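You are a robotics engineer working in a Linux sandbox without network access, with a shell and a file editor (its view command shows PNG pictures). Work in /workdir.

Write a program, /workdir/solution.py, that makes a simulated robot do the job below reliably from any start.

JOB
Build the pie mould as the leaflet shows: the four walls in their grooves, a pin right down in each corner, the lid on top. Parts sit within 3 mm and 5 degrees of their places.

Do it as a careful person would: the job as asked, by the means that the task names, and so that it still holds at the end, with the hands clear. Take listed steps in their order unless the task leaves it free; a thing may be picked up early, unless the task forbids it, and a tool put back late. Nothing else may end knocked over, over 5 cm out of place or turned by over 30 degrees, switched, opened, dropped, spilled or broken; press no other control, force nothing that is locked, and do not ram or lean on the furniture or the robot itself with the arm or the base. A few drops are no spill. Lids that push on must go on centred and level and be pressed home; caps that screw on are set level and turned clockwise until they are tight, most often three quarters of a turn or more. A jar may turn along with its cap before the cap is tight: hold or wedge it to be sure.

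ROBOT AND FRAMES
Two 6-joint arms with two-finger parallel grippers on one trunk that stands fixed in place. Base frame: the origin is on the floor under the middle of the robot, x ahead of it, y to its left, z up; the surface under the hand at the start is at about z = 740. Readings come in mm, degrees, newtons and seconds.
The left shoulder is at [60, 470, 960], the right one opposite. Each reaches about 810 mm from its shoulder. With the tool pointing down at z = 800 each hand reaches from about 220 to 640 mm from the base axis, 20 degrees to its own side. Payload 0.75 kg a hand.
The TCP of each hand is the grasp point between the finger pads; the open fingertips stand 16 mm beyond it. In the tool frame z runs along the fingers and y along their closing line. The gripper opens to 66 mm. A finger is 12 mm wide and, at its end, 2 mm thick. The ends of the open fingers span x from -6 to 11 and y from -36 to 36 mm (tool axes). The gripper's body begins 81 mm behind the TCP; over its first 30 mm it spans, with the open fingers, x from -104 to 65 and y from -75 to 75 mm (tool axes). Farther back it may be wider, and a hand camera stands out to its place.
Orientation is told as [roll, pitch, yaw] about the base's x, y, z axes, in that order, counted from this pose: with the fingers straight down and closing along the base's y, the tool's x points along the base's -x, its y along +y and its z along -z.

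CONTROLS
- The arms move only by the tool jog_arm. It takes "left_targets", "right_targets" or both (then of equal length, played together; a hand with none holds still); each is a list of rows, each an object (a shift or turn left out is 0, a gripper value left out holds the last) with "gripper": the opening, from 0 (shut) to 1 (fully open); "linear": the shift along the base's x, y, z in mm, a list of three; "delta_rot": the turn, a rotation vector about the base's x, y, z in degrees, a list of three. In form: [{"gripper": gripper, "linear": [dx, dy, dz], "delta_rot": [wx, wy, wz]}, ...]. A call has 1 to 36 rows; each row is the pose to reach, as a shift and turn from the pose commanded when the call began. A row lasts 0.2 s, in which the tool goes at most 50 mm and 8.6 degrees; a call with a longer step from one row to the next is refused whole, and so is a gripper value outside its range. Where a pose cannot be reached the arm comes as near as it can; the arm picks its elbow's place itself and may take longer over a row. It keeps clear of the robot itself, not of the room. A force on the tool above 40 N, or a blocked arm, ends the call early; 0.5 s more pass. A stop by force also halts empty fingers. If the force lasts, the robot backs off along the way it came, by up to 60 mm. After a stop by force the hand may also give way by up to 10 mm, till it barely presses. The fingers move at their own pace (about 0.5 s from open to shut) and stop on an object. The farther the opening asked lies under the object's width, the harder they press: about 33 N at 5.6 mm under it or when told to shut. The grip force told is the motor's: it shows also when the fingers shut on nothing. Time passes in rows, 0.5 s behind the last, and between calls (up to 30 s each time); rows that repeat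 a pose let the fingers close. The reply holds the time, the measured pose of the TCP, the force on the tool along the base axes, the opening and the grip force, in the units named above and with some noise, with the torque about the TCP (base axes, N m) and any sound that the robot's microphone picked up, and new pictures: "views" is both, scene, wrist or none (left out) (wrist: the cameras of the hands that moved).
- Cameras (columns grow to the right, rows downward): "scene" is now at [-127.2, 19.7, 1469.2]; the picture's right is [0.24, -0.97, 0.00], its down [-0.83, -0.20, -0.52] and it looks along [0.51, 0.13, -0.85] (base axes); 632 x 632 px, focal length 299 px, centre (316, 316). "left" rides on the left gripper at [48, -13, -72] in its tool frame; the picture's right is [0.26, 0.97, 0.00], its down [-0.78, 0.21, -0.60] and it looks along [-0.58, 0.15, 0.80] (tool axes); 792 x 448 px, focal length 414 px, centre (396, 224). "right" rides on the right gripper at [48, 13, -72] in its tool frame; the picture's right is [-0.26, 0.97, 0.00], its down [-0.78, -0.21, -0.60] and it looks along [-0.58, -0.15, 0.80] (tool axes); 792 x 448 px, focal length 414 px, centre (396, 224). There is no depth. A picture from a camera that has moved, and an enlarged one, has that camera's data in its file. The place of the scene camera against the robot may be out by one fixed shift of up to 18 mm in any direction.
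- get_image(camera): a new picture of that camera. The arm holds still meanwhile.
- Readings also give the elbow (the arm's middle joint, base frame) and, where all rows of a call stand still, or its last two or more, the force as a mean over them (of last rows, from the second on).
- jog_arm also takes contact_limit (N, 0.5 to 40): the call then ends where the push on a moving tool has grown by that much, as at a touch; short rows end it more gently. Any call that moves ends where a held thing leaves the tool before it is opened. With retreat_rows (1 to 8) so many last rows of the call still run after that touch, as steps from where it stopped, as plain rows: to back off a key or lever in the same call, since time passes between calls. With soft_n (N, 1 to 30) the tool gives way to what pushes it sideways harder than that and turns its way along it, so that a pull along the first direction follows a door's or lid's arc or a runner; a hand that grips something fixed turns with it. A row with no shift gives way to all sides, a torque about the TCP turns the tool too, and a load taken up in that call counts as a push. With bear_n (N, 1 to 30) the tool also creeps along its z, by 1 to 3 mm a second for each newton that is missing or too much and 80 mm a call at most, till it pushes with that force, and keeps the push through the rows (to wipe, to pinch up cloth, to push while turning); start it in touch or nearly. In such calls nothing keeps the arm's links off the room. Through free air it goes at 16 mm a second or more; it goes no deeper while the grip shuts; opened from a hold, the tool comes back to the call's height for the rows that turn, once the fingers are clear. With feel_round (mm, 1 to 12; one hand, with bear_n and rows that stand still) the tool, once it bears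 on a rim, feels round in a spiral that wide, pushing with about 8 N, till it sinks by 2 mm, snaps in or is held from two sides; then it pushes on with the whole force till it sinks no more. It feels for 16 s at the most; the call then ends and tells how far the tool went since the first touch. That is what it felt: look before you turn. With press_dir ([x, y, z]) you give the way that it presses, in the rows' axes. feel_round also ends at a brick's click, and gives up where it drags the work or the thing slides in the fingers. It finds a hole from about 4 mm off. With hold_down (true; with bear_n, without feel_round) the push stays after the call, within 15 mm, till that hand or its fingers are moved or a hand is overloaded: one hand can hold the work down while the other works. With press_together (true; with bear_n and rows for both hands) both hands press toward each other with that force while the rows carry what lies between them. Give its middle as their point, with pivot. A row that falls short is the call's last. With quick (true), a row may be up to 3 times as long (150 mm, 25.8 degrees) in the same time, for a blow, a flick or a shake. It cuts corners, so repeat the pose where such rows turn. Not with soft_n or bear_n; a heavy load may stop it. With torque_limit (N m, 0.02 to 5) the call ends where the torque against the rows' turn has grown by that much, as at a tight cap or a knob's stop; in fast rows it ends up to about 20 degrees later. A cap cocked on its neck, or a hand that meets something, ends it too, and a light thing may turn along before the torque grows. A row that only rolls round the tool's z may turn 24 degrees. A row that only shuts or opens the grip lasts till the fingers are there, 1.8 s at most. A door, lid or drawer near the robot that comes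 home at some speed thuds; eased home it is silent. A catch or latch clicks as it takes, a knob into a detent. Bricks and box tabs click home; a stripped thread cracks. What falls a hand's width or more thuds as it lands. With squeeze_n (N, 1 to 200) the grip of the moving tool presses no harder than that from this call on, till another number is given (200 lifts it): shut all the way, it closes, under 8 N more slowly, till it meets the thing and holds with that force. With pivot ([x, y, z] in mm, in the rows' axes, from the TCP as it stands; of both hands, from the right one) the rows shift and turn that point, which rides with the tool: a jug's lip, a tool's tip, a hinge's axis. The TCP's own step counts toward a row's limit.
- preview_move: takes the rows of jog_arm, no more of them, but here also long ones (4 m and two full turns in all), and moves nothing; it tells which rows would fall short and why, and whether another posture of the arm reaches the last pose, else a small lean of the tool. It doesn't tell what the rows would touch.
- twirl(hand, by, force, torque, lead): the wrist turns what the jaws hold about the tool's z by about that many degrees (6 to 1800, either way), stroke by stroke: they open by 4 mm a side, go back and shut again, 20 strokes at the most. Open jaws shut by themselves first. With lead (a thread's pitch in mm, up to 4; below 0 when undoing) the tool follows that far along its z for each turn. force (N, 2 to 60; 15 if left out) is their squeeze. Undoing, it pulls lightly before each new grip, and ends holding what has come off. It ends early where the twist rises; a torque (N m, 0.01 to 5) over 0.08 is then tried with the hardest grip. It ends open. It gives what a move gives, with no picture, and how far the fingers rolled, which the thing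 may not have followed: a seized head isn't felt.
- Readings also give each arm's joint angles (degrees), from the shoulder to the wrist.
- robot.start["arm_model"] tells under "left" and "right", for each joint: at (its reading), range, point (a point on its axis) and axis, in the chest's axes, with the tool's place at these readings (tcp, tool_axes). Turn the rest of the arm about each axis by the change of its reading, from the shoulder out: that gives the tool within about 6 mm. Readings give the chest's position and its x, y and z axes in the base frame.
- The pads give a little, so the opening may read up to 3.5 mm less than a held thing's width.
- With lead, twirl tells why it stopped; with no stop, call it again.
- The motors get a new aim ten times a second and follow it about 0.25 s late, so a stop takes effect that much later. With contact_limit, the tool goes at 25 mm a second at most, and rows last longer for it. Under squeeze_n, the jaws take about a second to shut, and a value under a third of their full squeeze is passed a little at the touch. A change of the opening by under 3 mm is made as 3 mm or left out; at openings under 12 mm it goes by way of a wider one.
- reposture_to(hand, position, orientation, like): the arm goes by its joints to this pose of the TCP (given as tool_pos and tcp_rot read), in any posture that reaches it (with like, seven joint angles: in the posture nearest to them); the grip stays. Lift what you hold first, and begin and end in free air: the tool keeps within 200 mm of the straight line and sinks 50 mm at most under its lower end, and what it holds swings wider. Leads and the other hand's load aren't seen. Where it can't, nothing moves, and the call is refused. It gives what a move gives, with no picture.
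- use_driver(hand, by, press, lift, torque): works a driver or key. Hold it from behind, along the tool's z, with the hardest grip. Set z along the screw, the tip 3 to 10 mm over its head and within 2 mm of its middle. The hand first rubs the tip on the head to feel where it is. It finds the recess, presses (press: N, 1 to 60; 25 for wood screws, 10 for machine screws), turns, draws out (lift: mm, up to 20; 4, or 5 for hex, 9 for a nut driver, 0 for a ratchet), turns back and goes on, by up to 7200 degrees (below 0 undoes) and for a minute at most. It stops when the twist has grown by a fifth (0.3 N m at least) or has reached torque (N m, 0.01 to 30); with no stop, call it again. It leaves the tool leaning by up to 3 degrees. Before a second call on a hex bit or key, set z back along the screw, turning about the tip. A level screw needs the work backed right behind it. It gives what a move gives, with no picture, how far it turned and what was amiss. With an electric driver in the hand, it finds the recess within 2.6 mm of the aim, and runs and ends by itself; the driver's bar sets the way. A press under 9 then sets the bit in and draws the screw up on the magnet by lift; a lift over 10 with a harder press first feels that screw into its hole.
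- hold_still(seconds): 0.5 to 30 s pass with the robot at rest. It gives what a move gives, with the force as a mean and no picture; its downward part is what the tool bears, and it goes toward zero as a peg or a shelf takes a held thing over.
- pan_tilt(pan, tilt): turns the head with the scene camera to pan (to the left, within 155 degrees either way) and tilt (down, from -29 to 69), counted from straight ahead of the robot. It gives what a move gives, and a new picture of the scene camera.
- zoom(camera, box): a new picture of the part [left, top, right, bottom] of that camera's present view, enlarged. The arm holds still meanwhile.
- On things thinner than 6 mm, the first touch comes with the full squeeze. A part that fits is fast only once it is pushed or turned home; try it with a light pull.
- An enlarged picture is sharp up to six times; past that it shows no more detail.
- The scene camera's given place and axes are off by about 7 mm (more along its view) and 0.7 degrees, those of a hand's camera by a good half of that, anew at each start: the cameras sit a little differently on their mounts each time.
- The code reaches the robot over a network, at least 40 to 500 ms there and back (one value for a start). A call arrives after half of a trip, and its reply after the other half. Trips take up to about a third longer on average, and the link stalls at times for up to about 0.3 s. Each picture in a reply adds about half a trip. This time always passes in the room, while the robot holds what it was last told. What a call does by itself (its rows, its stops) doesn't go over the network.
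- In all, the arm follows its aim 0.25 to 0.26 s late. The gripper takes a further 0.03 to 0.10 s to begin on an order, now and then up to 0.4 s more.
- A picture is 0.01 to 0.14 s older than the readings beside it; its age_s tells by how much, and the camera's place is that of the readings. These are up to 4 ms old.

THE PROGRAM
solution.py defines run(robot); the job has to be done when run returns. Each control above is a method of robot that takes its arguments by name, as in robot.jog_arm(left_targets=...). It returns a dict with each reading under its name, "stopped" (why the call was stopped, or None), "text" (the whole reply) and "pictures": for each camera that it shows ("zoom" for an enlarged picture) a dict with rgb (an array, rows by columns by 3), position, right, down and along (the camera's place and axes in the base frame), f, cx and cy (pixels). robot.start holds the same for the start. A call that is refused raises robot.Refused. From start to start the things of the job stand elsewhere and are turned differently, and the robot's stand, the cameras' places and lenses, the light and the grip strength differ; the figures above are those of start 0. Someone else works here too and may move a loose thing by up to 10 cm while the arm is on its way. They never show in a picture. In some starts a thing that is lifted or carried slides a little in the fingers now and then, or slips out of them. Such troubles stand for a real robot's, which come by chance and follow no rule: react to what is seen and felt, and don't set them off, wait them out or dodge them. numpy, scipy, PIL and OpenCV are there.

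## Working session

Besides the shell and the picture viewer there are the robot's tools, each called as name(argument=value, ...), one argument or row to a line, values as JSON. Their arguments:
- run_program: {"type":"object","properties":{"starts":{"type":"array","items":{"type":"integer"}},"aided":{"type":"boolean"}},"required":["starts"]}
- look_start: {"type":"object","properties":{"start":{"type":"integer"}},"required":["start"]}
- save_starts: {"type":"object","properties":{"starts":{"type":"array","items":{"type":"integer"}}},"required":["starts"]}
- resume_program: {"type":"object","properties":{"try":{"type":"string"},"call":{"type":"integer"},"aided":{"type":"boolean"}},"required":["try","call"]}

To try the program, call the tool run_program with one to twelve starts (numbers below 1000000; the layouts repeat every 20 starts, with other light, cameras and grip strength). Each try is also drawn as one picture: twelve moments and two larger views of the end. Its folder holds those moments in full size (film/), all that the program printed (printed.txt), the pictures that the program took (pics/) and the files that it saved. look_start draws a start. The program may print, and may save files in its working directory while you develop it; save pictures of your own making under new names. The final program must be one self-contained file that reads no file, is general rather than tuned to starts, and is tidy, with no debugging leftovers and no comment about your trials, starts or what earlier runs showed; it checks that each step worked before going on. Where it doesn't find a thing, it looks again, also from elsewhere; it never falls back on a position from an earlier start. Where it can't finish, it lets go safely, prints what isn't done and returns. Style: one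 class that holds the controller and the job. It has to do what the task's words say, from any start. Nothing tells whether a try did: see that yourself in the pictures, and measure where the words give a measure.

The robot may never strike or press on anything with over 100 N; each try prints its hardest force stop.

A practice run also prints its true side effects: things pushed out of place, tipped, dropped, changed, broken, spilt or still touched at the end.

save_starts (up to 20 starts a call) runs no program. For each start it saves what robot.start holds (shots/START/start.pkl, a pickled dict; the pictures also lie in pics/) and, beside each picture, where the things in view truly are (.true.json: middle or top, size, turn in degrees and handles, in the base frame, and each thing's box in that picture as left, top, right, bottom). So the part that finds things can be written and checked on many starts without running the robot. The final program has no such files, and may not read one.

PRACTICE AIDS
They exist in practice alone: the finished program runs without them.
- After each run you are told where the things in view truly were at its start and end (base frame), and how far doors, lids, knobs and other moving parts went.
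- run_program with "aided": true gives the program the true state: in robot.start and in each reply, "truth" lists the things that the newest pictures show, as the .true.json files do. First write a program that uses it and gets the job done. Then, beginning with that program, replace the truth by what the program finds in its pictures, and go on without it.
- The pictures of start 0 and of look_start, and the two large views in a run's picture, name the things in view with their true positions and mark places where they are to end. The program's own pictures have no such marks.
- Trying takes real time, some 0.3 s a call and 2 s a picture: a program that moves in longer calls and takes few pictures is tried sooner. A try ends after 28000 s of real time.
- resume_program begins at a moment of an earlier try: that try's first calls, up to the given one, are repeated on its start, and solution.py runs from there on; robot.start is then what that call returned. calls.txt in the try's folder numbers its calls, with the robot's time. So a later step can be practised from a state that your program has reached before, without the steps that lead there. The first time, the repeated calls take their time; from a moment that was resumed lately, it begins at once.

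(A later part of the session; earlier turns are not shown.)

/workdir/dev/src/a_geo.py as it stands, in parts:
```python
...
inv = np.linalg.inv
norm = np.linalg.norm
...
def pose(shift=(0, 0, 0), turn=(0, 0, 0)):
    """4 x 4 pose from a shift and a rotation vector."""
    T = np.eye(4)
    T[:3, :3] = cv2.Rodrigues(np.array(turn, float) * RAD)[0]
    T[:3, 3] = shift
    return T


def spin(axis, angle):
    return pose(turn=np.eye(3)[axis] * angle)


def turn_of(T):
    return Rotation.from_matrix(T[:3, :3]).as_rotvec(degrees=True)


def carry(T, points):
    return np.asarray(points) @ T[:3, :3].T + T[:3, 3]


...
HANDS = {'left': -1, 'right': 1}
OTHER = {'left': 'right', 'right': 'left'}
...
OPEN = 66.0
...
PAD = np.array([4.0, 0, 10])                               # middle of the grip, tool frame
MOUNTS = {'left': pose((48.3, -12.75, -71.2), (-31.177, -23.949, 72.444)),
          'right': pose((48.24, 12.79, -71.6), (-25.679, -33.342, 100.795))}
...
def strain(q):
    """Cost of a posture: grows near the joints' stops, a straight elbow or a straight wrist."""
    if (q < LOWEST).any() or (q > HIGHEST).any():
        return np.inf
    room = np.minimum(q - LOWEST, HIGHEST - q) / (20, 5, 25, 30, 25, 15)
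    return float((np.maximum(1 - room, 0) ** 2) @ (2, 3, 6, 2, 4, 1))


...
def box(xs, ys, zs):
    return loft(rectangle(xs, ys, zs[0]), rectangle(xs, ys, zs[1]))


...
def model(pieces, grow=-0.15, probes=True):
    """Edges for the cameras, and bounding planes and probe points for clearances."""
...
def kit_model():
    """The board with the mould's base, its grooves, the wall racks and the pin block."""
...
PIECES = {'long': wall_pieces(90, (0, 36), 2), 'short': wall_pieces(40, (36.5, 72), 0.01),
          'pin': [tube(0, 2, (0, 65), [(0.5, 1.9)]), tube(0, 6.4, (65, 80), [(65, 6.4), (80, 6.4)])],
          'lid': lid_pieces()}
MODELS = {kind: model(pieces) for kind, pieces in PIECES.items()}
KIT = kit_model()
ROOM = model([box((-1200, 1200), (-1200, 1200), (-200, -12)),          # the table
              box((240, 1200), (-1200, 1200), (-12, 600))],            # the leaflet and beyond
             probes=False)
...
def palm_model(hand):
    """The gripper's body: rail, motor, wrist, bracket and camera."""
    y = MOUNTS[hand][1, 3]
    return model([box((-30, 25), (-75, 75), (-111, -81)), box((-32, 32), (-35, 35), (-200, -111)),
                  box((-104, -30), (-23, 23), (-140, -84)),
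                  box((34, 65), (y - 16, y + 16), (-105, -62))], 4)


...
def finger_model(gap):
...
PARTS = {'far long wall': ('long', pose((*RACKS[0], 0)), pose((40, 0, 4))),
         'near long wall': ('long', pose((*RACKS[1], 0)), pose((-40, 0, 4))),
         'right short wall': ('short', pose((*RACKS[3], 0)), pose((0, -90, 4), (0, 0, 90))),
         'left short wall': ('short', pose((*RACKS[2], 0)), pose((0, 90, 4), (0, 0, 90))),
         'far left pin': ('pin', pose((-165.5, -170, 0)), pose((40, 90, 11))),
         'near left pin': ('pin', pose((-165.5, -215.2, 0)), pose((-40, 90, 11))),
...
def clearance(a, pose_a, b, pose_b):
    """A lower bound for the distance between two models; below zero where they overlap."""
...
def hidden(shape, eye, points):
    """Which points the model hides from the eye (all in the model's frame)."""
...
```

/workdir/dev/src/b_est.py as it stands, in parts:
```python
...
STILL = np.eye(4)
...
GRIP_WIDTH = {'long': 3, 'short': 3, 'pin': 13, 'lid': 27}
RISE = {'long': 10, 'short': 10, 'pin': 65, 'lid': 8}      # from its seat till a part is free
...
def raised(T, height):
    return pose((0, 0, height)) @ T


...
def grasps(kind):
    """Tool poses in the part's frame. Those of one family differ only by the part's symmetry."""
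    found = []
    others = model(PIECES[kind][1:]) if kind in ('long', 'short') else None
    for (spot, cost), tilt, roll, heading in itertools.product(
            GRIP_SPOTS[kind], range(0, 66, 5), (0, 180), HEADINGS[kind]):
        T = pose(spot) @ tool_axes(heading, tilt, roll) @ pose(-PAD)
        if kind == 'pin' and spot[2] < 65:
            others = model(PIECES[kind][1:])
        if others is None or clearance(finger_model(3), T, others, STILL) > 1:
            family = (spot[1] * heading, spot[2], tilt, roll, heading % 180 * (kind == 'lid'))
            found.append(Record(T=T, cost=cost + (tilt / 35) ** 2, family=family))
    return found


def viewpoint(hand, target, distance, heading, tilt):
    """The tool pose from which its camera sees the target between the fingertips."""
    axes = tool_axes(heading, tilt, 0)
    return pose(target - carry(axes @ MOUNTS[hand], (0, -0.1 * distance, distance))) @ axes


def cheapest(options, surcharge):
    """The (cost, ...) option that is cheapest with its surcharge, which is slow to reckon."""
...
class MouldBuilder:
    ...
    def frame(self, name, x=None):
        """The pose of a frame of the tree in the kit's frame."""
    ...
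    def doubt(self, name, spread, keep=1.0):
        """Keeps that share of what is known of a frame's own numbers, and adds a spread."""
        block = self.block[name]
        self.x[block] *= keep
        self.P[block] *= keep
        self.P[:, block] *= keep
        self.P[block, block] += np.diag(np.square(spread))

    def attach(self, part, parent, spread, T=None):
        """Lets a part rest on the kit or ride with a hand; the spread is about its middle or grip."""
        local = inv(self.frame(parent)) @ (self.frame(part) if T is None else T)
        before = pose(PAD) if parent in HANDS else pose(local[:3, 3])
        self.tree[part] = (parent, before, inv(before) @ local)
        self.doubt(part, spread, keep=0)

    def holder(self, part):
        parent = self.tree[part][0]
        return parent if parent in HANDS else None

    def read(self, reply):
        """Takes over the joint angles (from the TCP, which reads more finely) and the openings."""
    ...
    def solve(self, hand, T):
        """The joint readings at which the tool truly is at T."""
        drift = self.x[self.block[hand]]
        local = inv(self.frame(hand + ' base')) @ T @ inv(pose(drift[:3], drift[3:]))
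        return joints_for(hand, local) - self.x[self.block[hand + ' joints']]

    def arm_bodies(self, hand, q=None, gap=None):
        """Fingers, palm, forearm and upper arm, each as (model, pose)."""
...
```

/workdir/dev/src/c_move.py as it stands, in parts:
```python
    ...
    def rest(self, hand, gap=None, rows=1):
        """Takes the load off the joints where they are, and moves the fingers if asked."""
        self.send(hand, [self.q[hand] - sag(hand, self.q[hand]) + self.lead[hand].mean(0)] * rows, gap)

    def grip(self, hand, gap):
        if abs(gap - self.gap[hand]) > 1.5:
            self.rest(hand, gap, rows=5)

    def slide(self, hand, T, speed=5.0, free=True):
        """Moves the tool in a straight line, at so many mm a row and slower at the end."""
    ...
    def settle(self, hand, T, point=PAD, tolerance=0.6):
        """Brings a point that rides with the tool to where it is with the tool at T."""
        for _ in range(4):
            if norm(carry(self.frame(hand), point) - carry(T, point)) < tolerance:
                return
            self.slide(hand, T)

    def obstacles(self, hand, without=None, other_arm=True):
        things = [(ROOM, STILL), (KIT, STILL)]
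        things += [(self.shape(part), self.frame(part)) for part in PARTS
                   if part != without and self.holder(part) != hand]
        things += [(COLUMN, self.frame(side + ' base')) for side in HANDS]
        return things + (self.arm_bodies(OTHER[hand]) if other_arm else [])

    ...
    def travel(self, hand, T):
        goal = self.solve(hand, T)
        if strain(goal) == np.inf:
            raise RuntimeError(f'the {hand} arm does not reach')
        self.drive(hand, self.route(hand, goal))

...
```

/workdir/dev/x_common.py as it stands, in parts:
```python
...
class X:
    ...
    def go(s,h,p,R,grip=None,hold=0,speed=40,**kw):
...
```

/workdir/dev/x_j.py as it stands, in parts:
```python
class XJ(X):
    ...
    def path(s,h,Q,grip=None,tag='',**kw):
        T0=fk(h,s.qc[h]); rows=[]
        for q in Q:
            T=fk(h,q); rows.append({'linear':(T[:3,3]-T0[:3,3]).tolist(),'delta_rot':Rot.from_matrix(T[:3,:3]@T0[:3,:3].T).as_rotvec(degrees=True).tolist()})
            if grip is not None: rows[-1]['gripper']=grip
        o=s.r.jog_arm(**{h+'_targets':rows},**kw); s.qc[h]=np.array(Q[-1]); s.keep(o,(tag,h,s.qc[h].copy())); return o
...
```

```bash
        lifts = [(0, 0), (30, 0), (30, 25), (70, 0), (70, 40), (120, 0), (120, 60), (200, 130)]
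        for out, home in sorted(itertools.product(lifts, lifts), key=np.sum):
            stops = [(0, 0, 0), (0, *out), (1, *home), (1, 0, 0)]
            if all(leg(*pair) for pair in zip(stops, stops[1:])):
                return [q for pair in zip(stops, stops[1:]) if pair[0] != pair[1]
                        for q in self.paced(hand, *zip(*leg(*pair)))]
        raise RuntimeError(f'the {hand} arm has no clear way')

    def paced(self, hand, path, speeds):
        """The path in steps of about those speeds, with a gentle start and end."""
        along = np.cumsum([0] + [self.distance(hand, a, b) for a, b in zip(path, path[1:])])
        marks = [0]
        while len(marks) < 2 or marks[-1] < along[-1]:
            done = marks[-1]
            marks.append(done + min(np.interp(done, along, speeds), 8 + 0.7 * done,
                                    2 + 0.5 * (along[-1] - done)))
        return np.transpose([np.interp(marks[1:], along, column) for column in np.transpose(path)])

    def travel(self, hand, T):
        goal = self.solve(hand, T)
        if strain(goal) == np.inf:
            raise RuntimeError(f'the {hand} arm does not reach')
        self.drive(hand, self.route(hand, goal))

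    def calibrate(self, hand):
        """Learns the errors of the hand's camera mount and joints from its own pictures."""
        self.grip(hand, OPEN)
        side, block = HANDS[hand], self.block[hand]
        for distance in (340, 280, 240, 240, 220, 220):
            here, options = self.q[hand], []
            for target, heading, tilt in itertools.product(
                    ((-90, -200 * side, 20), (-10, 0, 10), (-70, 170 * side, 20)),
                    range(0, 360, 30), (-55, -30, -5, 15)):
                T = viewpoint(hand, target, distance, heading, tilt)
                self.q[hand] = self.solve(hand, T)
                J = self.motion(hand + ' joints', self.x)
                J = np.r_[J[:3] + np.cross(J[3:].T, T[:3, 3]).T, J[3:] / RAD] / DRIFT[:, None]
                gain = np.linalg.slogdet(np.eye(6) + J @ self.P @ J.T)[1]
                options.append((strain(self.q[hand]) / 3 - gain + norm(self.q[hand] - here) / 200, T))
            self.q[hand] = here
            obstacles = self.obstacles(hand)
            choice = cheapest(options, lambda T: np.where(
                self.room(hand, self.solve(hand, T), obstacles) > distance / 5, 0, np.inf))
            self.travel(hand, choice[0])
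            view = self.take(hand)
            self.fit([view], [hand], need=1.2, most=1500)
            self.fit([view], ['kit', *PARTS])
EOF
cat > z_run.py <<'EOF'


def run(robot):
    MouldBuilder(robot).build()
EOF
cat > /workdir/dev/t_fing.py <<'EOF'
import pickle,time,sys
src=''.join(open('/workdir/dev/src/'+f).read() for f in ('a_geo.py','b_est.py','c_move.py'))
exec(src)
from vis0 import sheet
np.set_printoptions(suppress=True,linewidth=200,precision=2)
def overlay(b,view,rgb,names):
    im=rgb.copy(); s=b.samples(view,names,b.x,step=3)
    for u in s.spots-.5: cv2.circle(im,(int(u[0]*16),int(u[1]*16)),8,(0,255,255),-1,cv2.LINE_AA,4)
    return im
class B(MouldBuilder):
    def refine(s,*a):
        r=super().refine(*a); s.res.append((round(r.merit),round(r.quality,2),r.count)); return r
if __name__=='__main__':
  ims=[]
  for st in range(20):
    d=pickle.load(open(f'/workdir/shots/{st}/start.pkl','rb'))
    b=B(Record(start=d))
    pic=d['pictures']['scene']; u,_,v=np.linalg.svd(np.c_[pic['right'],pic['down'],pic['along']]); g=pose(pic['position']); g[:3,:3]=u@v; b.tree['scene camera']=('stand',g,STILL)
    b.res=[]; t=time.time(); ok=b.fit([b.lenses['scene']],['kit',*PARTS],need=.7,most=2500); print(st,'scene',ok,inv(b.frame('stand'))[:3,3],turn_of(b.frame('stand')),b.res,round(time.time()-t,1))
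    for h in HANDS:
        b.res=[]; t=time.time(); ok=b.fit([b.lenses[h]],[h],need=1.2,most=1500); print('   ',h,ok,b.x[b.block[h+' camera']],b.res,round(time.time()-t,1))
EOF
cd /workdir/dev; sed -i 's/view.size \/\/ 2, interpolation/(view.size \/\/ 2).tolist(), interpolation/' src/a_geo.py; python t_fing.py
```

```text
0 scene True [432.26 111.6  752.6 ] [-0.01 -0.02  0.06] [(-89, np.float64(0.48), 716), (438, np.float64(1.27), 671), (436, np.float64(1.27), 670), (441, np.float64(1.28), 667), (434, np.float64(1.26), 671), (431, np.float64(1.26), 666)] 1.5
    left True [ 0.28 -0.96 -5.07  0.11  0.    0.04] [(116, np.float64(1.43), 141), (179, np.float64(2.03), 126), (179, np.float64(2.03), 126), (181, np.float64(2.03), 127), (179, np.float64(2.03), 126), (179, np.float64(2.03), 126)] 1.2
    right True [-2.79  4.21  5.59 -0.06 -0.12  0.13] [(17, np.float64(0.73), 134), (204, np.float64(2.03), 145), (204, np.float64(2.03), 145), (204, np.float64(2.03), 145), (204, np.float64(2.03), 145), (204, np.float64(2.03), 145)] 1.3
1 scene True [452.74 -26.15 752.13] [0.   0.01 0.41] [(91, np.float64(0.72), 775), (799, np.float64(1.57), 823), (802, np.float64(1.58), 822), (788, np.float64(1.58), 810), (804, np.float64(1.58), 823), (805, np.float64(1.59), 818)] 2.1
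    left True [ 1.34 -2.16  1.61 -0.06 -0.07 -0.11] [(197, np.float64(2.0), 141), (197, np.float64(2.0), 141), (197, np.float64(2.0), 141), (197, np.float64(2.0), 141), (197, np.float64(2.0), 141), (197, np.float64(2.0), 141)] 1.2
    right True [ 4.85  0.16  9.61 -0.05  0.01  0.16] [(19, np.float64(0.75), 128), (219, np.float64(2.03), 156), (219, np.float64(2.03), 156), (219, np.float64(2.03), 156), (219, np.float64(2.03), 156), (219, np.float64(2.03), 156)] 1.2
2 scene True [556.21  43.61 752.17] [ 0.01 -0.01 -0.6 ] [(46, np.float64(0.67), 735), (596, np.float64(1.41), 737), (592, np.float64(1.4), 738), (590, np.float64(1.41), 734), (597, np.float64(1.41), 734), (590, np.float64(1.41), 733)] 1.7
    left True [ 0.52 -2.16 -1.91  0.17 -0.05 -0.53] [(78, np.float64(1.21), 129), (173, np.float64(1.92), 133), (173, np.float64(1.92), 133), (173, np.float64(1.92), 133), (173, np.float64(1.92), 133), (173, np.float64(1.92), 133)] 1.2
    right True [-5.89  3.   -7.64 -0.05 -0.13  0.24] [(14, np.float64(0.73), 122), (166, np.float64(2.01), 121), (166, np.float64(2.01), 121), (166, np.float64(2.01), 121), (166, np.float64(2.01), 121), (166, np.float64(2.01), 121)] 1.3
3 scene True [562.7  116.39 752.08] [0.   0.01 0.07] [(21, np.float64(0.64), 639), (516, np.float64(1.44), 615), (515, np.float64(1.44), 616), (522, np.float64(1.45), 616), (519, np.float64(1.44), 616), (512, np.float64(1.43), 617)] 1.1
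    left True [-0.19  3.82 -3.65 -0.08  0.03 -0.02] [(88, np.float64(1.26), 134), (176, np.float64(2.0), 127), (176, np.float64(2.0), 127), (176, np.float64(2.0), 127), (176, np.float64(2.0), 127), (176, np.float64(2.0), 127)] 1.3
    right True [-0.9   1.59 -2.87 -0.08  0.04 -0.44] [(182, np.float64(2.03), 129), (182, np.float64(2.03), 129), (182, np.float64(2.03), 129), (182, np.float64(2.03), 129), (182, np.float64(2.03), 129), (182, np.float64(2.03), 129)] 1.3
4 scene True [463.83  30.06 752.08] [ 0.01 -0.01  0.11] [(9, np.float64(0.62), 782), (674, np.float64(1.49), 760), (659, np.float64(1.47), 758), (662, np.float64(1.47), 760), (660, np.float64(1.47), 760), (654, np.float64(1.47), 757)] 1.6
    left True [-2.61  3.07 11.81 -0.15  0.24 -0.66] [(-82, np.float64(0.06), 150), (217, np.float64(2.0), 160), (216, np.float64(2.0), 160), (211, np.float64(1.74), 191), (218, np.float64(2.0), 161), (216, np.float64(2.0), 160)] 1.3
    right True [ 0.38  1.19 -2.24 -0.    0.05 -0.02] [(184, np.float64(2.03), 129), (184, np.float64(2.03), 129), (184, np.float64(2.03), 129), (184, np.float64(2.03), 129), (184, np.float64(2.03), 129), (184, np.float64(2.03), 129)] 1.2
5 scene True [457.63  33.97 752.87] [-0.01 -0.    0.93] [(202, np.float64(0.89), 722), (707, np.float64(1.52), 772), (700, np.float64(1.5), 779), (704, np.float64(1.51), 777), (704, np.float64(1.51), 774), (703, np.float64(1.5), 782)] 1.3
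    left True [-1.35  2.46 -2.38  0.03 -0.05  0.22] [(181, np.float64(2.0), 130), (181, np.float64(2.0), 130), (181, np.float64(2.0), 130), (181, np.float64(2.0), 130), (181, np.float64(2.0), 130), (181, np.float64(2.0), 130)] 1.2
    right True [-0.59  2.65 -3.28 -0.18 -0.   -0.02] [(176, np.float64(1.99), 127), (176, np.float64(1.99), 127), (176, np.float64(1.99), 127), (176, np.float64(1.99), 127), (176, np.float64(1.99), 127), (176, np.float64(1.99), 127)] 1.1
6 scene True [508.79 125.43 752.2 ] [-0.    0.01  0.62] [(-12, np.float64(0.58), 613), (470, np.float64(1.39), 597), (475, np.float64(1.4), 599), (473, np.float64(1.39), 599), (471, np.float64(1.39), 597), (472, np.float64(1.39), 599)] 0.8
    left True [-0.55  2.3  -7.16  0.23  0.06 -0.48] [(152, np.float64(1.72), 139), (164, np.float64(2.0), 120), (164, np.float64(1.99), 120), (164, np.float64(2.0), 120), (164, np.float64(2.0), 120), (164, np.float64(2.0), 120)] 1.2
    right True [-0.88 -5.47 -1.06  0.05  0.02 -0.08] [(44, np.float64(0.93), 134), (192, np.float64(2.03), 136), (192, np.float64(2.03), 136), (192, np.float64(2.03), 136), (192, np.float64(2.03), 136), (192, np.float64(2.03), 136)] 1.3
7 scene True [453.12 138.53 752.11] [ 0.01  0.01 -0.94] [(-91, np.float64(0.45), 581), (488, np.float64(1.49), 551), (491, np.float64(1.5), 551), (487, np.float64(1.49), 551), (487, np.float64(1.49), 552), (488, np.float64(1.49), 552)] 1.0
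    left True [-1.5  -2.16  5.55 -0.    0.11  0.02] [(206, np.float64(1.99), 149), (207, np.float64(2.0), 149), (207, np.float64(2.0), 149), (207, np.float64(2.0), 149), (207, np.float64(1.99), 149), (207, np.float64(2.0), 149)] 1.2
    right True [ 1.05 -0.27 -0.83  0.14 -0.08  0.14] [(188, np.float64(2.02), 133), (188, np.float64(2.02), 133), (188, np.float64(2.02), 133), (188, np.float64(2.02), 133), (188, np.float64(2.02), 133), (188, np.float64(2.02), 133)] 1.2
8 scene True [427.69  79.18 752.63] [ 0.   -0.01 -0.29] [(-41, np.float64(0.54), 602), (289, np.float64(1.16), 525), (285, np.float64(1.15), 525), (293, np.float64(1.16), 527), (298, np.float64(1.17), 527), (287, np.float64(1.16), 518)] 0.8
    left True [ 0.93 -1.3  -1.22 -0.11  0.1   0.  ] [(191, np.float64(2.03), 134), (189, np.float64(2.03), 133), (189, np.float64(2.03), 133), (189, np.float64(2.03), 133), (189, np.float64(2.03), 133), (189, np.float64(2.03), 133)] 1.2
    right True [-3.49 -0.48  3.65  0.03  0.09  0.03] [(82, np.float64(1.26), 127), (202, np.float64(2.02), 143), (202, np.float64(2.02), 143), (202, np.float64(2.02), 143), (202, np.float64(2.02), 143), (202, np.float64(2.02), 143)] 1.2
9 scene True [618.38  30.35 752.12] [ 0.01  0.   -0.64] [(-30, np.float64(0.57), 739), (446, np.float64(1.29), 648), (457, np.float64(1.3), 652), (457, np.float64(1.3), 653), (452, np.float64(1.3), 652), (447, np.float64(1.29), 651)] 1.2
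    left True [ 0.47  2.07 -7.69 -0.12  0.23 -0.06] [(93, np.float64(1.35), 127), (159, np.float64(1.93), 121), (159, np.float64(1.93), 121), (159, np.float64(1.93), 121), (158, np.float64(1.92), 121), (159, np.float64(1.93), 121)] 1.2
    right True [  0.1    1.86 -11.13  -0.02  -0.03   0.04] [(89, np.float64(1.23), 142), (161, np.float64(2.02), 115), (161, np.float64(2.02), 115), (161, np.float64(2.02), 115), (161, np.float64(2.02), 115), (161, np.float64(2.02), 115)] 1.3
10 scene True [508.35 -61.52 752.12] [ 0.01  0.   -0.53] [(182, np.float64(0.92), 567), (438, np.float64(1.4), 549), (435, np.float64(1.39), 554), (427, np.float64(1.38), 549), (443, np.float64(1.39), 558), (434, np.float64(1.39), 549)] 1.0
    left True [ -1.36  -0.6  -11.67  -0.06   0.04  -0.  ] [(35, np.float64(0.87), 132), (145, np.float64(1.87), 116), (146, np.float64(1.87), 116), (146, np.float64(1.87), 116), (145, np.float64(1.87), 116), (145, np.float64(1.87), 116)] 1.3
    right True [-2.72  0.11 -0.74  0.07 -0.01  0.26] [(105, np.float64(1.41), 133), (189, np.float64(2.02), 134), (189, np.float64(2.02), 134), (189, np.float64(2.02), 134), (189, np.float64(2.02), 134), (189, np.float64(2.02), 134)] 1.3
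11 scene True [505.9   51.   752.17] [-0.    0.   -0.53] [(249, np.float64(0.99), 641), (557, np.float64(1.47), 642), (560, np.float64(1.47), 641), (554, np.float64(1.47), 637), (563, np.float64(1.48), 641), (566, np.float64(1.48), 641)] 1.2
    left True [ 4.59 -1.1  -8.31 -0.06  0.13  0.17] [(55, np.float64(1.03), 128), (169, np.float64(2.0), 123), (169, np.float64(2.0), 123), (168, np.float64(1.99), 123), (169, np.float64(2.0), 123), (169, np.float64(2.0), 123)] 1.3
    right True [ 3.33  3.68 -0.67  0.14  0.16  0.04] [(26, np.float64(0.8), 132), (182, np.float64(2.0), 132), (182, np.float64(2.0), 132), (182, np.float64(2.0), 132), (182, np.float64(2.0), 132), (182, np.float64(2.0), 132)] 1.3
12 scene True [566.05 -17.11 752.1 ] [ 0.    0.   -0.23] [(145, np.float64(0.81), 715), (564, np.float64(1.42), 686), (556, np.float64(1.41), 684), (571, np.float64(1.44), 684), (564, np.float64(1.43), 683), (552, np.float64(1.41), 681)] 1.4
    left True [-2.05  0.51 -2.85  0.2   0.06 -0.21] [(157, np.float64(1.72), 146), (174, np.float64(1.96), 129), (175, np.float64(1.96), 129), (174, np.float64(1.96), 129), (174, np.float64(1.96), 129), (174, np.float64(1.96), 129)] 1.3
    right True [-0.67 -0.89  9.93 -0.04 -0.08  0.11] [(58, np.float64(1.03), 137), (225, np.float64(2.02), 159), (225, np.float64(2.02), 159), (225, np.float64(2.02), 159), (225, np.float64(2.02), 159), (225, np.float64(2.02), 159)] 1.3
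13 scene True [460.29 -21.92 751.81] [-0.    0.02 -0.08] [(736, np.float64(1.5), 816), (769, np.float64(1.54), 817), (770, np.float64(1.54), 821), (774, np.float64(1.55), 819), (763, np.float64(1.53), 821), (768, np.float64(1.54), 818)] 1.8
    left True [ 3.68  0.82 -3.53  0.    0.29 -0.04] [(16, np.float64(0.72), 142), (176, np.float64(1.97), 130), (176, np.float64(1.97), 130), (176, np.float64(1.97), 130), (176, np.float64(1.97), 130), (176, np.float64(1.97), 130)] 1.3
    right True [ 0.01 -2.11  0.42 -0.08  0.03 -0.33] [(192, np.float64(2.03), 135), (192, np.float64(2.03), 135), (192, np.float64(2.03), 135), (192, np.float64(2.03), 135), (192, np.float64(2.03), 135), (192, np.float64(2.03), 135)] 1.2
14 scene True [562.9   23.26 751.69] [ 0.01  0.   -0.12] [(145, np.float64(0.88), 549), (442, np.float64(1.42), 540), (447, np.float64(1.43), 542), (452, np.float64(1.44), 541), (441, np.float64(1.42), 541), (446, np.float64(1.43), 542)] 0.7
    left True [-2.97 -0.6  -3.    0.01  0.01  0.13] [(154, np.float64(1.73), 146), (177, np.float64(1.98), 129), (177, np.float64(1.98), 129), (176, np.float64(1.97), 129), (176, np.float64(1.97), 129), (177, np.float64(1.98), 129)] 1.2
    right True [ 1.6  -2.57 -4.38  0.08 -0.01  0.22] [(35, np.float64(0.88), 128), (179, np.float64(2.01), 128), (179, np.float64(2.01), 128), (179, np.float64(2.01), 128), (179, np.float64(2.01), 128), (179, np.float64(2.01), 128)] 1.2
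15 scene True [553.4  -22.1  752.38] [0.   0.   0.48] [(164, np.float64(0.83), 744), (611, np.float64(1.46), 710), (597, np.float64(1.44), 710), (600, np.float64(1.44), 713), (599, np.float64(1.45), 707), (608, np.float64(1.45), 713)] 1.6
    left True [-1.73 -0.69 -3.39 -0.23 -0.12  0.39] [(114, np.float64(1.41), 142), (176, np.float64(1.98), 129), (176, np.float64(1.98), 129), (176, np.float64(1.98), 129), (176, np.float64(1.98), 129), (176, np.float64(1.98), 129)] 1.3
    right True [-1.01  2.23 -3.47 -0.1  -0.19  0.1 ] [(178, np.float64(2.01), 127), (178, np.float64(2.01), 127), (178, np.float64(2.01), 127), (178, np.float64(2.01), 127), (178, np.float64(2.01), 127), (178, np.float64(2.01), 127)] 1.3
16 scene True [515.53  -7.22 752.64] [ 0.   -0.   -0.46] [(351, np.float64(1.2), 586), (522, np.float64(1.49), 585), (520, np.float64(1.49), 584), (518, np.float64(1.49), 585), (521, np.float64(1.49), 585), (523, np.float64(1.5), 584)] 0.8
    left True [ 3.94 -2.19 -0.06  0.11  0.21 -0.12] [(18, np.float64(0.73), 148), (181, np.float64(1.93), 138), (181, np.float64(1.93), 138), (181, np.float64(1.93), 138), (181, np.float64(1.93), 138), (181, np.float64(1.93), 138)] 1.2
    right True [-0.85 -0.6  -9.71  0.08  0.06 -0.15] [(8, np.float64(0.67), 132), (165, np.float64(2.0), 119), (165, np.float64(2.0), 119), (165, np.float64(2.0), 119), (165, np.float64(2.0), 119), (165, np.float64(2.0), 119)] 1.2
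17 scene True [609.76 123.97 752.01] [0.   0.01 0.35] [(-84, np.float64(0.49), 736), (500, np.float64(1.39), 640), (504, np.float64(1.39), 645), (495, np.float64(1.37), 645), (490, np.float64(1.37), 637), (486, np.float64(1.36), 642)] 2.0
    left True [ -0.25   1.29 -11.2    0.03   0.05  -0.4 ] [(3, np.float64(0.62), 137), (155, np.float64(1.98), 115), (155, np.float64(1.98), 115), (155, np.float64(1.98), 115), (155, np.float64(1.98), 115), (155, np.float64(1.98), 115)] 1.1
    right True [ 4.31  0.53  0.13  0.    0.04 -0.07] [(54, np.float64(0.99), 137), (188, np.float64(2.0), 135), (188, np.float64(2.0), 135), (188, np.float64(2.0), 135), (188, np.float64(2.0), 135), (188, np.float64(2.0), 135)] 1.1
18 scene True [609.46 121.06 752.15] [ 0.01 -0.01 -0.09] [(3, np.float64(0.61), 596), (449, np.float64(1.4), 565), (452, np.float64(1.4), 566), (453, np.float64(1.4), 569), (453, np.float64(1.41), 561), (453, np.float64(1.4), 566)] 0.9
    left True [-6.67  2.26 -6.4  -0.04 -0.12 -0.21] [(-13, np.float64(0.5), 136), (167, np.float64(2.01), 122), (167, np.float64(2.01), 122), (167, np.float64(2.01), 122), (167, np.float64(2.01), 122), (167, np.float64(2.01), 122)] 1.1
    right True [-1.54 -1.48 -2.22 -0.09 -0.14  0.47] [(177, np.float64(1.96), 132), (180, np.float64(1.98), 132), (180, np.float64(1.98), 132), (179, np.float64(1.98), 132), (179, np.float64(1.98), 132), (180, np.float64(1.98), 132)] 1.2
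19 scene True [514.41  46.86 751.95] [ 0.01  0.   -1.19] [(148, np.float64(0.82), 678), (536, np.float64(1.41), 659), (539, np.float64(1.42), 659), (539, np.float64(1.42), 658), (540, np.float64(1.42), 660), (539, np.float64(1.42), 657)] 1.4
    left True [ 3.79  4.61 -0.56 -0.12  0.09 -0.09] [(-54, np.float64(0.19), 131), (184, np.float64(2.0), 133), (184, np.float64(2.0), 133), (184, np.float64(2.0), 133), (184, np.float64(2.0), 133), (184, np.float64(2.0), 133)] 1.2
    right True [ 0.76  2.12  2.47 -0.15  0.06 -0.04] [(198, np.float64(2.0), 142), (195, np.float64(2.02), 138), (195, np.float64(2.02), 138), (195, np.float64(2.02), 138), (195, np.float64(2.02), 138), (195, np.float64(2.02), 138)] 1.2
```

```bash
cd /workdir/dev/src; cat > d_job.py <<'EOF'

    # ------------------------------------------------------------ planning

    def effort(self, hand, T, *heights):
        """The cost of the postures with the tool at T and at these heights above it."""
        costs = [strain(self.solve(hand, raised(T, height))) for height in (0, *heights)]
        return (costs[0] + max(costs)) / 2

    def crowding(self, hand, T, gap, obstacles):
        """The cost of how near the hand is to things with the tool at T."""
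        fingers, *rest = [min(clearance(*body, *thing) for thing in obstacles)
                          for body in self.arm_bodies(hand, self.solve(hand, T), gap)[:3]]
        return np.inf if fingers < 0 or min(rest) < 2 else 1 / (fingers + 1) + 20 / min(rest)

    def seatings(self, hand, part, grasp, seat):
        """Ways (cost, pose of the part, last pose of the tool) to set a part on its seat.

        A long wall beyond the reach of an upright grip goes in leaning toward the arm and is
        pushed upright between the loosened fingers.
        """
        kind = PARTS[part][0]
        toward = np.sign(carry(inv(seat), self.frame(hand + ' base')[:3, 3])[0])
        for lean in (0, 6, 9, 12, 15, 18) if kind == 'long' else (0,):
            goal, last = seat @ spin(1, toward * lean), seat @ grasp
            cost = self.effort(hand, goal @ grasp, RISE[kind] + 20)
            if lean and cost < np.inf:
                pad = carry(grasp, PAD)
                last = seat @ pose(pad - (2 * toward, 0, 0), (0, toward * (lean + 7), 0)) @ pose(-pad) @ grasp
                cost += 3 + lean / 3 + self.effort(hand, last) / 2
            if cost < np.inf:
                yield cost, goal, last

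    def plan(self, part):
        """The legs (hand, grasp, where to) that bring a part to its seat: one, or two in relay."""
        kind, _, seat = PARTS[part]
        at, gap = self.frame(part), GRIP_WIDTH[kind] + 22
        starts, ends = [], []
        for hand, grasp in itertools.product(HANDS, grasps(kind)):
            cost = grasp.cost + self.effort(hand, at @ grasp.T, 50)
            if cost < np.inf:
                starts.append(Record(cost=cost, hand=hand, grasp=grasp, at=at, crowding=None))
            ways = list(self.seatings(hand, part, grasp.T, seat))
            if ways:
                cost, goal, _ = min(ways, key=lambda way: way[0])
                ends.append(Record(cost=cost + grasp.cost / 2, hand=hand, grasp=grasp, at=goal, crowding=None))

        def crowding(*holds):
            for hold in holds:
                if hold.crowding is None:
                    things = self.obstacles(hold.hand, part, other_arm=False) + [(MODELS[kind], hold.at)]
                    hold.crowding = self.crowding(hold.hand, hold.at @ hold.grasp.T, gap, things)
                if hold.crowding == np.inf:
                    return np.inf
            return sum(hold.crowding for hold in holds)

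        direct = cheapest([(a.cost + b.cost, a, b) for a in starts for b in ends
                           if a.hand == b.hand and a.grasp.family == b.grasp.family
                           and a.cost + b.cost < 20], crowding)
        if direct:
            a, b = direct
            return [Record(hand=a.hand, grasp=a.grasp.T, tools=[at @ a.grasp.T, b.at @ b.grasp.T])]
        stations = self.stations(part)

        @functools.lru_cache(None)
        def efforts(hand, index):
            return np.array([self.effort(hand, T @ grasps(kind)[index].T) + cost for cost, T in stations])

        def meeting(a, b):
            if crowding(a, b) == np.inf:
                return np.inf, None
            cost = crowding(a, b)
            if kind != 'lid':
                apart = min(clearance(mine, a.grasp.T, theirs, b.grasp.T)
                            for mine in (finger_model(GRIP_WIDTH[kind]), palm_model(a.hand))
                            for theirs in (finger_model(GRIP_WIDTH[kind]), palm_model(b.hand)))
                if apart < 7:
                    return np.inf, None
                cost += 20 / apart
            both = efforts(a.hand, a.grasp.index) + efforts(b.hand, b.grasp.index)
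            return cost + both.min() / 2, stations[both.argmin()][1]

        relay = cheapest([(a.cost + b.cost, a, b) for a in starts for b in ends
                          if a.hand != b.hand or kind == 'lid'], lambda a, b: meeting(a, b)[0])
        if not relay:
            raise LookupError(f'no hand can bring the {part} to its place')
        (a, b), station = relay, meeting(*relay)[1]
        return [Record(hand=a.hand, grasp=a.grasp.T, tools=[at @ a.grasp.T, station @ a.grasp.T], station=station),
                Record(hand=b.hand, grasp=b.grasp.T, tools=[station @ b.grasp.T, b.at @ b.grasp.T])]

    def stations(self, part):
        """Poses (cost, pose) at which a part can change hands: the lid on the board, others aloft."""
        kind = PARTS[part][0]
        if kind == 'lid':
            things = self.obstacles('left', part, other_arm=False)[1:]
            places = [pose((x, y, 0), (0, 0, turn)) for x in range(-150, 80, 20)
                      for y in range(-260, 261, 40) for turn in range(0, 360, 30)]
            return [(0, T) for T in places if np.all(np.abs(carry(T, MODELS[kind].corners)[:, :2] + (31, 0)) < (175, 350))
                    and min(clearance(MODELS[kind], raised(T, 1), *thing) for thing in things) > 0.9
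                    and min(clearance(LID_MARGIN, T, *thing) for thing in things) > 0]
        middle = (self.frame('left base') + self.frame('right base'))[:3, 3] / 2
        return [(abs(aside) / 100, pose((middle[0] + ahead, middle[1] + aside, 130), (0, 0, turn)))
                for ahead in (230, 300, 370) for aside in (-60, 0, 60) for turn in range(0, 360, 30)]

    def watch(self, hand, part=None, tools=()):
        """Parks a hand where its camera sees the mould, clear of the other at these tool poses."""
        worker = OTHER[hand]
        postures = [self.solve(worker, raised(T, height)) for T in tools for height in (0, 70)]
        busy = [body for q in postures for body in self.arm_bodies(worker, q)]
        target = np.array([0, 0, 50.0])
        options = []
        for distance, aside, tilt in itertools.product((300, 370, 440, 520), range(-60, 61, 15), (0, 10, 20)):
            T = viewpoint(hand, target, distance, 90 * HANDS[hand] + aside, tilt)
            q = self.solve(hand, T)
            options.append((strain(q) / 2 + distance / 100 + (aside / 35) ** 2 + abs(tilt - 15) / 15
                            + min(1, norm(q - self.q[hand]) / 10), T))
        things = self.obstacles(hand, other_arm=False)

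        def surcharge(T):
            q = self.solve(hand, T)
            room = min(self.room(hand, q, things), 2 * self.room(hand, q, self.arm_bodies(worker)))
            apart = self.room(hand, q, busy) if busy else 200
            if room < 30 or apart < 35:
                return np.inf
            cost = 150 / apart
            if part:
                kind, _, seat = PARTS[part]
                foot = carry(raised(seat, RISE[kind]), MODELS[kind].corners[MODELS[kind].corners[:, 2] < 20])
                eye = (T @ MOUNTS[hand])[:3, 3]
                cost += 4 * np.any([hidden(shape, carry(inv(at), eye), carry(inv(at), foot))
                                    for shape, at in busy[-8:-4]], 0).mean()
            return cost

        choice = cheapest(options, surcharge)
        if not choice:
            raise RuntimeError(f'the {hand} hand finds no place to watch from')
        if norm(self.solve(hand, choice[0]) - self.q[hand]) > 4:
            self.travel(hand, choice[0])
        self.grip(hand, OPEN)

    # ------------------------------------------------------------ the job

    def pick(self, hand, part, grasp):
        """Takes a part, from above where it rests or along the fingers from the other hand."""
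        kind, giver = PARTS[part][0], self.holder(part)

        def tool(back):
            T = self.frame(part) @ grasp
            return T @ pose((0, 0, -back)) if giver else raised(T, back)

        self.grip(hand, OPEN)
        self.travel(hand, tool(45))
        planned = self.frame(part)
        self.locate(part)
        if np.abs(carry(planned, MODELS[kind].corners) - carry(self.frame(part), MODELS[kind].corners)).max() > 12:
            raise RuntimeError(f'the {part} has moved')
        self.grip(hand, GRIP_WIDTH[kind] + 22)
        self.slide(hand, tool(25), 8)
        self.slide(hand, tool(0))
        self.settle(hand, tool(0), tolerance=1)
        self.grip(hand, 0)
        if self.gap[hand] < GRIP_WIDTH[kind] - 10:
            raise RuntimeError(f'the fingers missed the {part}')
        centred = inv(self.frame(hand)) @ self.frame(part)
        centred[1, 3] -= (centred @ np.append(carry(grasp, PAD), 1))[1]
        self.attach(part, hand, (1, 0.4, 1, 2, 1, 1), self.frame(hand) @ centred)
        if giver:
            self.grip(giver, GRIP_WIDTH[kind] + 22)
            self.slide(giver, self.frame(giver) @ pose((0, 0, -50)), 10)
        else:
            self.slide(hand, raised(self.frame(hand), 45 if kind == 'pin' else 30), 7, free=False)

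    def locate(self, part):
        """Finds where a part is now, in the fingers or at rest."""
        views = self.look(part)
        self.doubt(part, (3, 0.3, 3, 1, 3, 0.5) if self.holder(part) else (1, 1, 0.5, 1, 1, 1))
        if not self.fit(views, [part]):
            raise RuntimeError(f'the {part} is not where it was')

    def insert(self, part):
        """Lines a held part up over its seat, lowers it, and lets go."""
        hand, (kind, _, seat) = self.holder(part), PARTS[part]
        things = self.obstacles(hand, part, other_arm=False)
        grasp = inv(self.frame(part)) @ self.frame(hand)
        turns = range(0, 360, 15 if kind == 'pin' else 180)
        choice = cheapest([way for turn in turns for way in self.seatings(hand, part, grasp, seat @ spin(2, turn))],
                          lambda goal, _: self.crowding(hand, raised(goal, 3) @ grasp, GRIP_WIDTH[kind] + 12, things))
        if not choice:
            raise RuntimeError(f'the {part} cannot be set in with this grip')
        goal, last = choice

        def tool(height):
            return raised(goal, height) @ inv(self.frame(part)) @ self.frame(hand)

        def foot():
            return (inv(self.frame(hand)) @ self.frame(part))[:3, 3]

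        self.watch(OTHER[hand], part, [tool(0)])
        self.travel(hand, tool(RISE[kind] + 20))
        self.locate(part)
        for _ in range(3):
            self.slide(hand, tool(RISE[kind] + 8))
            self.settle(hand, tool(RISE[kind] + 8), foot())
            self.locate(part)
            if norm((self.frame(part) - goal)[:2, 3]) < 1:
                break
        self.slide(hand, tool(RISE[kind] - 6), 2, free=False)
        self.slide(hand, tool(-2), 3, free=False)
        self.rest(hand)
        self.attach(part, 'kit', (1, 1, 1, 2, 2, 1))
        self.grip(hand, GRIP_WIDTH[kind] + 10)
        if norm(turn_of(inv(goal) @ seat)[:2]) > 1:
            self.slide(hand, last, 1.5, free=False)
            self.attach(part, 'kit', (1, 1, 2, 1, 3, 1), seat)
        self.slide(hand, raised(self.frame(hand), 35), 6)

    def fetch(self, part):
        """Gets a part into the hand that can set it in."""
        first, *second = self.plan(part)
        self.watch(OTHER[first.hand], None if second else part, first.tools)
        self.pick(first.hand, part, first.grasp)
        if second and part != 'lid':
            self.travel(first.hand, first.station @ inv(self.frame(part)) @ self.frame(first.hand))
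            self.locate(part)
            self.pick(second[0].hand, part, second[0].grasp)
        elif second:
            raise NotImplementedError

    def build(self):
        self.find_kit()
        for hand in HANDS:
            self.take_command(hand)
        for hand in HANDS:
            self.watch(OTHER[hand])
            self.calibrate(hand)
        for part in PARTS:
            self.fetch(part)
            self.insert(part)
            self.locate(part)
EOF
python - <<'EOF'
import re
p='/workdir/dev/src/b_est.py'; s=open(p).read()
s=s.replace("found.append(Record(T=T, cost=cost + (tilt / 35) ** 2, family=family))","found.append(Record(T=T, cost=cost + (tilt / 35) ** 2, family=family, index=len(found)))")
s=s.replace("""    found = []
    others = model(PIECES[kind][1:]) if kind in ('long', 'short') else None
""","""    found, bulges = [], model(PIECES[kind][1:])
""").replace("""        if kind == 'pin' and spot[2] < 65:
            others = model(PIECES[kind][1:])
        if others is None or clearance(finger_model(3), T, others, STILL) > 1:
""","""        if kind == 'lid' or spot[2] > 65 or clearance(finger_model(3), T, bulges, STILL) > 1:
""")
open(p,'w').write(s)
p='/workdir/dev/src/a_geo.py'; s=open(p).read()
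s=s.replace("KIT = kit_model()\n","KIT = kit_model()\nLID_MARGIN = model([box((-53, 53), (-103, 103), (2, 40))])\n")
open(p,'w').write(s)
EOF
cat > /workdir/dev/t_plan.py <<'EOF'
import pickle,time,sys,json,traceback
exec(compile(''.join(open('/workdir/dev/src/'+f).read() for f in ('a_geo.py','b_est.py','c_move.py','d_job.py')),'/tmp/all.py','exec'))
open('/tmp/all.py','w').write(''.join(open('/workdir/dev/src/'+f).read() for f in ('a_geo.py','b_est.py','c_move.py','d_job.py')))
np.set_printoptions(suppress=True,linewidth=200,precision=1)
BASE={0:(410,130),1:(460,-20),2:(560,30),3:(560,130),4:(460,30),6:(510,130),7:(460,130),8:(410,80),9:(610,30),10:(510,-70),11:(510,30),12:(560,-20),16:(510,-20),17:(610,130)}
def desc(G):
    z=G[:3,2]; return f"s{carry(G,PAD)[1]:.0f},z{carry(G,PAD)[2]:.0f} t{np.degrees(np.arccos(-z[2])):.0f}{'^' if G[2,0]>0.01 else 'v'}"
class Fake(MouldBuilder):
    rows=0
    def find_kit(s): s.tree['stand']=('kit',STILL,pose((-s.base[0],-s.base[1],-752))); s.doubt('stand',[5,5,3,.1,.1,.5],0)
    def take_command(s,h): pass
    def take(s,*a): pass
    def fit(s,*a,**k): return True
    def look(s,p): return []
    def calibrate(s,h):
        if s.cal: super().calibrate(h)
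    def send(s,h,aims,gap=None):
        if gap is not None: s.gap[h]=gap if gap else s.w
    def drive(s,h,path,free=True): s.q[h]=np.array(path[-1]); s.rows+=len(path)
    def plan(s,part):
        t=time.time(); s.w=GRIP_WIDTH[PARTS[part][0]]; L=super().plan(part)
        s.out.append(part+': '+' > '.join(f"{l.hand[0].upper()} {desc(l.grasp)} e{min(s.solve(l.hand,T)[2] for T in l.tools):.0f}"+(f" lean{np.degrees(np.arcsin(abs(l.tools[1][2,1]))):.0f}" if abs(l.tools[1][2,1])>.02 else '') for l in L)+(f' ({time.time()-t:.0f}s)' if time.time()-t>5 else '')); return L
    def insert(s,part):
        super().insert(part); s.attach(part,'kit',[1]*6,PARTS[part][2])
if __name__=='__main__':
  for st in map(int,sys.argv[1:]) if len(sys.argv)>1 else BASE:
    d=pickle.load(open(f'/workdir/shots/{st}/start.pkl','rb')); b=Fake(Record(start=d)); b.base=BASE[st]; b.out=[]; b.cal=False; t=time.time()
    try: b.build()
    except Exception as e: b.out.append('FAIL '+repr(e)+' '+' '.join(f'{f.name}:{f.lineno}' for f in traceback.extract_tb(e.__traceback__)[1:]))
    print(st,BASE[st],f'rows {b.rows} time {time.time()-t:.0f}','\n   '+' | '.join(b.out),flush=True)
EOF
cd /workdir/dev; export OMP_NUM_THREADS=1 OPENBLAS_NUM_THREADS=1; (timeout 550 python t_plan.py 0 1 2 3 4 6 7 > /tmp/p1.txt 2>&1 &) ; timeout 550 python t_plan.py 9 17 12 10 11 16 8 > /tmp/p2.txt 2>&1; sleep 20; cat /tmp/p1.txt /tmp/p2.txt
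```

```text
0 (410, 130) rows 1326 time 22 
   far long wall: L s0,z60 t0v e73 | near long wall: L s0,z60 t5^ e96 | right short wall: L s0,z61 t0v e56 | left short wall: L s0,z61 t0v e100 | far left pin: L s0,z74 t0v e63 | near left pin: L s0,z74 t5^ e51 | far right pin: L s0,z74 t15^ e44 | near right pin: R s0,z74 t10^ e52 | lid: L s0,z33 t20v e45
1 (460, -20) rows 255 time 18 
   far long wall: L s10,z60 t25^ e39 | near long wall: L s0,z60 t10^ e45 | FAIL LookupError('no hand can bring the right short wall to its place') build:1141 fetch:1123 plan:21 plan:990
2 (560, 30) rows 255 time 12 
   far long wall: L s40,z60 t50v e36 | near long wall: L s10,z60 t20^ e43 | FAIL LookupError('no hand can bring the right short wall to its place') build:1141 fetch:1123 plan:21 plan:990
3 (560, 130) rows 365 time 12 
   far long wall: L s10,z60 t30^ e42 | near long wall: L s0,z60 t0v e49 | right short wall: L s7,z61 t25^ e38 | FAIL RuntimeError('the left arm has no clear way') build:1142 insert:24 insert:1103 travel:881 route:865
4 (460, 30) rows 1322 time 22 
   far long wall: L s10,z60 t15^ e46 | near long wall: L s0,z60 t0v e51 | right short wall: L s14,z61 t35v e33 | left short wall: L s0,z61 t0v e68 | far left pin: L s0,z74 t25^ e49 | near left pin: L s0,z74 t35^ e43 | far right pin: R s0,z74 t15v e58 | near right pin: R s0,z74 t0v e60 | lid: R s0,z33 t20^ e46
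6 (510, 130) rows 1454 time 23 
   far long wall: L s0,z60 t10^ e46 | near long wall: L s0,z60 t0v e65 | right short wall: L s0,z61 t15^ e42 | left short wall: L s0,z61 t5^ e80 | far left pin: L s0,z74 t5v e48 | near left pin: L s0,z74 t15^ e47 | far right pin: L s0,z74 t25^ e44 | near right pin: R s0,z74 t25^ e49 | lid: L s0,z33 t30^ e40
9 (610, 30) rows 306 time 9 
   far long wall: L s40,z60 t35^ e39 lean18 | near long wall: L s20,z60 t40v e41 | FAIL LookupError('no hand can bring the right short wall to its place') build:1141 fetch:1123 plan:21 plan:990
17 (610, 130) rows 333 time 9 
   far long wall: L s10,z60 t30^ e42 lean12 | near long wall: L s0,z60 t15^ e41 | right short wall: L s14,z61 t35v e25 | FAIL RuntimeError('the left arm has no clear way') build:1142 insert:24 insert:1103 travel:881 route:865
12 (560, -20) rows 270 time 11 
   far long wall: L s10,z60 t35^ e38 lean18 | near long wall: L s20,z60 t30^ e40 | FAIL LookupError('no hand can bring the right short wall to its place') build:1141 fetch:1123 plan:21 plan:990
10 (510, -70) rows 1249 time 20 
   far long wall: R s-20,z60 t40^ e38 | near long wall: R s-10,z60 t35^ e47 | right short wall: R s-14,z61 t35v e27 | left short wall: L s0,z61 t25^ e47 | far left pin: R s0,z74 t35^ e47 | near left pin: R s0,z74 t25v e57 | far right pin: R s0,z74 t5^ e53 | near right pin: R s0,z74 t0v e72 | lid: R s0,z33 t10^ e47
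11 (510, 30) rows 264 time 13 
   far long wall: L s10,z60 t30^ e40 | near long wall: L s0,z60 t10^ e47 | FAIL LookupError('no hand can bring the right short wall to its place') build:1141 fetch:1123 plan:21 plan:990
16 (510, -20) rows 258 time 15 
   far long wall: L s20,z60 t40^ e36 | near long wall: L s0,z60 t20^ e41 | FAIL LookupError('no hand can bring the right short wall to its place') build:1141 fetch:1123 plan:21 plan:990
8 (410, 80) rows 1449 time 24 
   far long wall: L s0,z60 t0v e60 | near long wall: L s0,z60 t0v e78 | right short wall: L s0,z61 t10^ e48 | left short wall: L s0,z61 t0v e90 | far left pin: L s0,z74 t5^ e48 | near left pin: L s0,z74 t20^ e51 | far right pin: R s0,z74 t15v e57 | near right pin: R s0,z74 t0v e56 | lid: R s0,z33 t25^ e44
```

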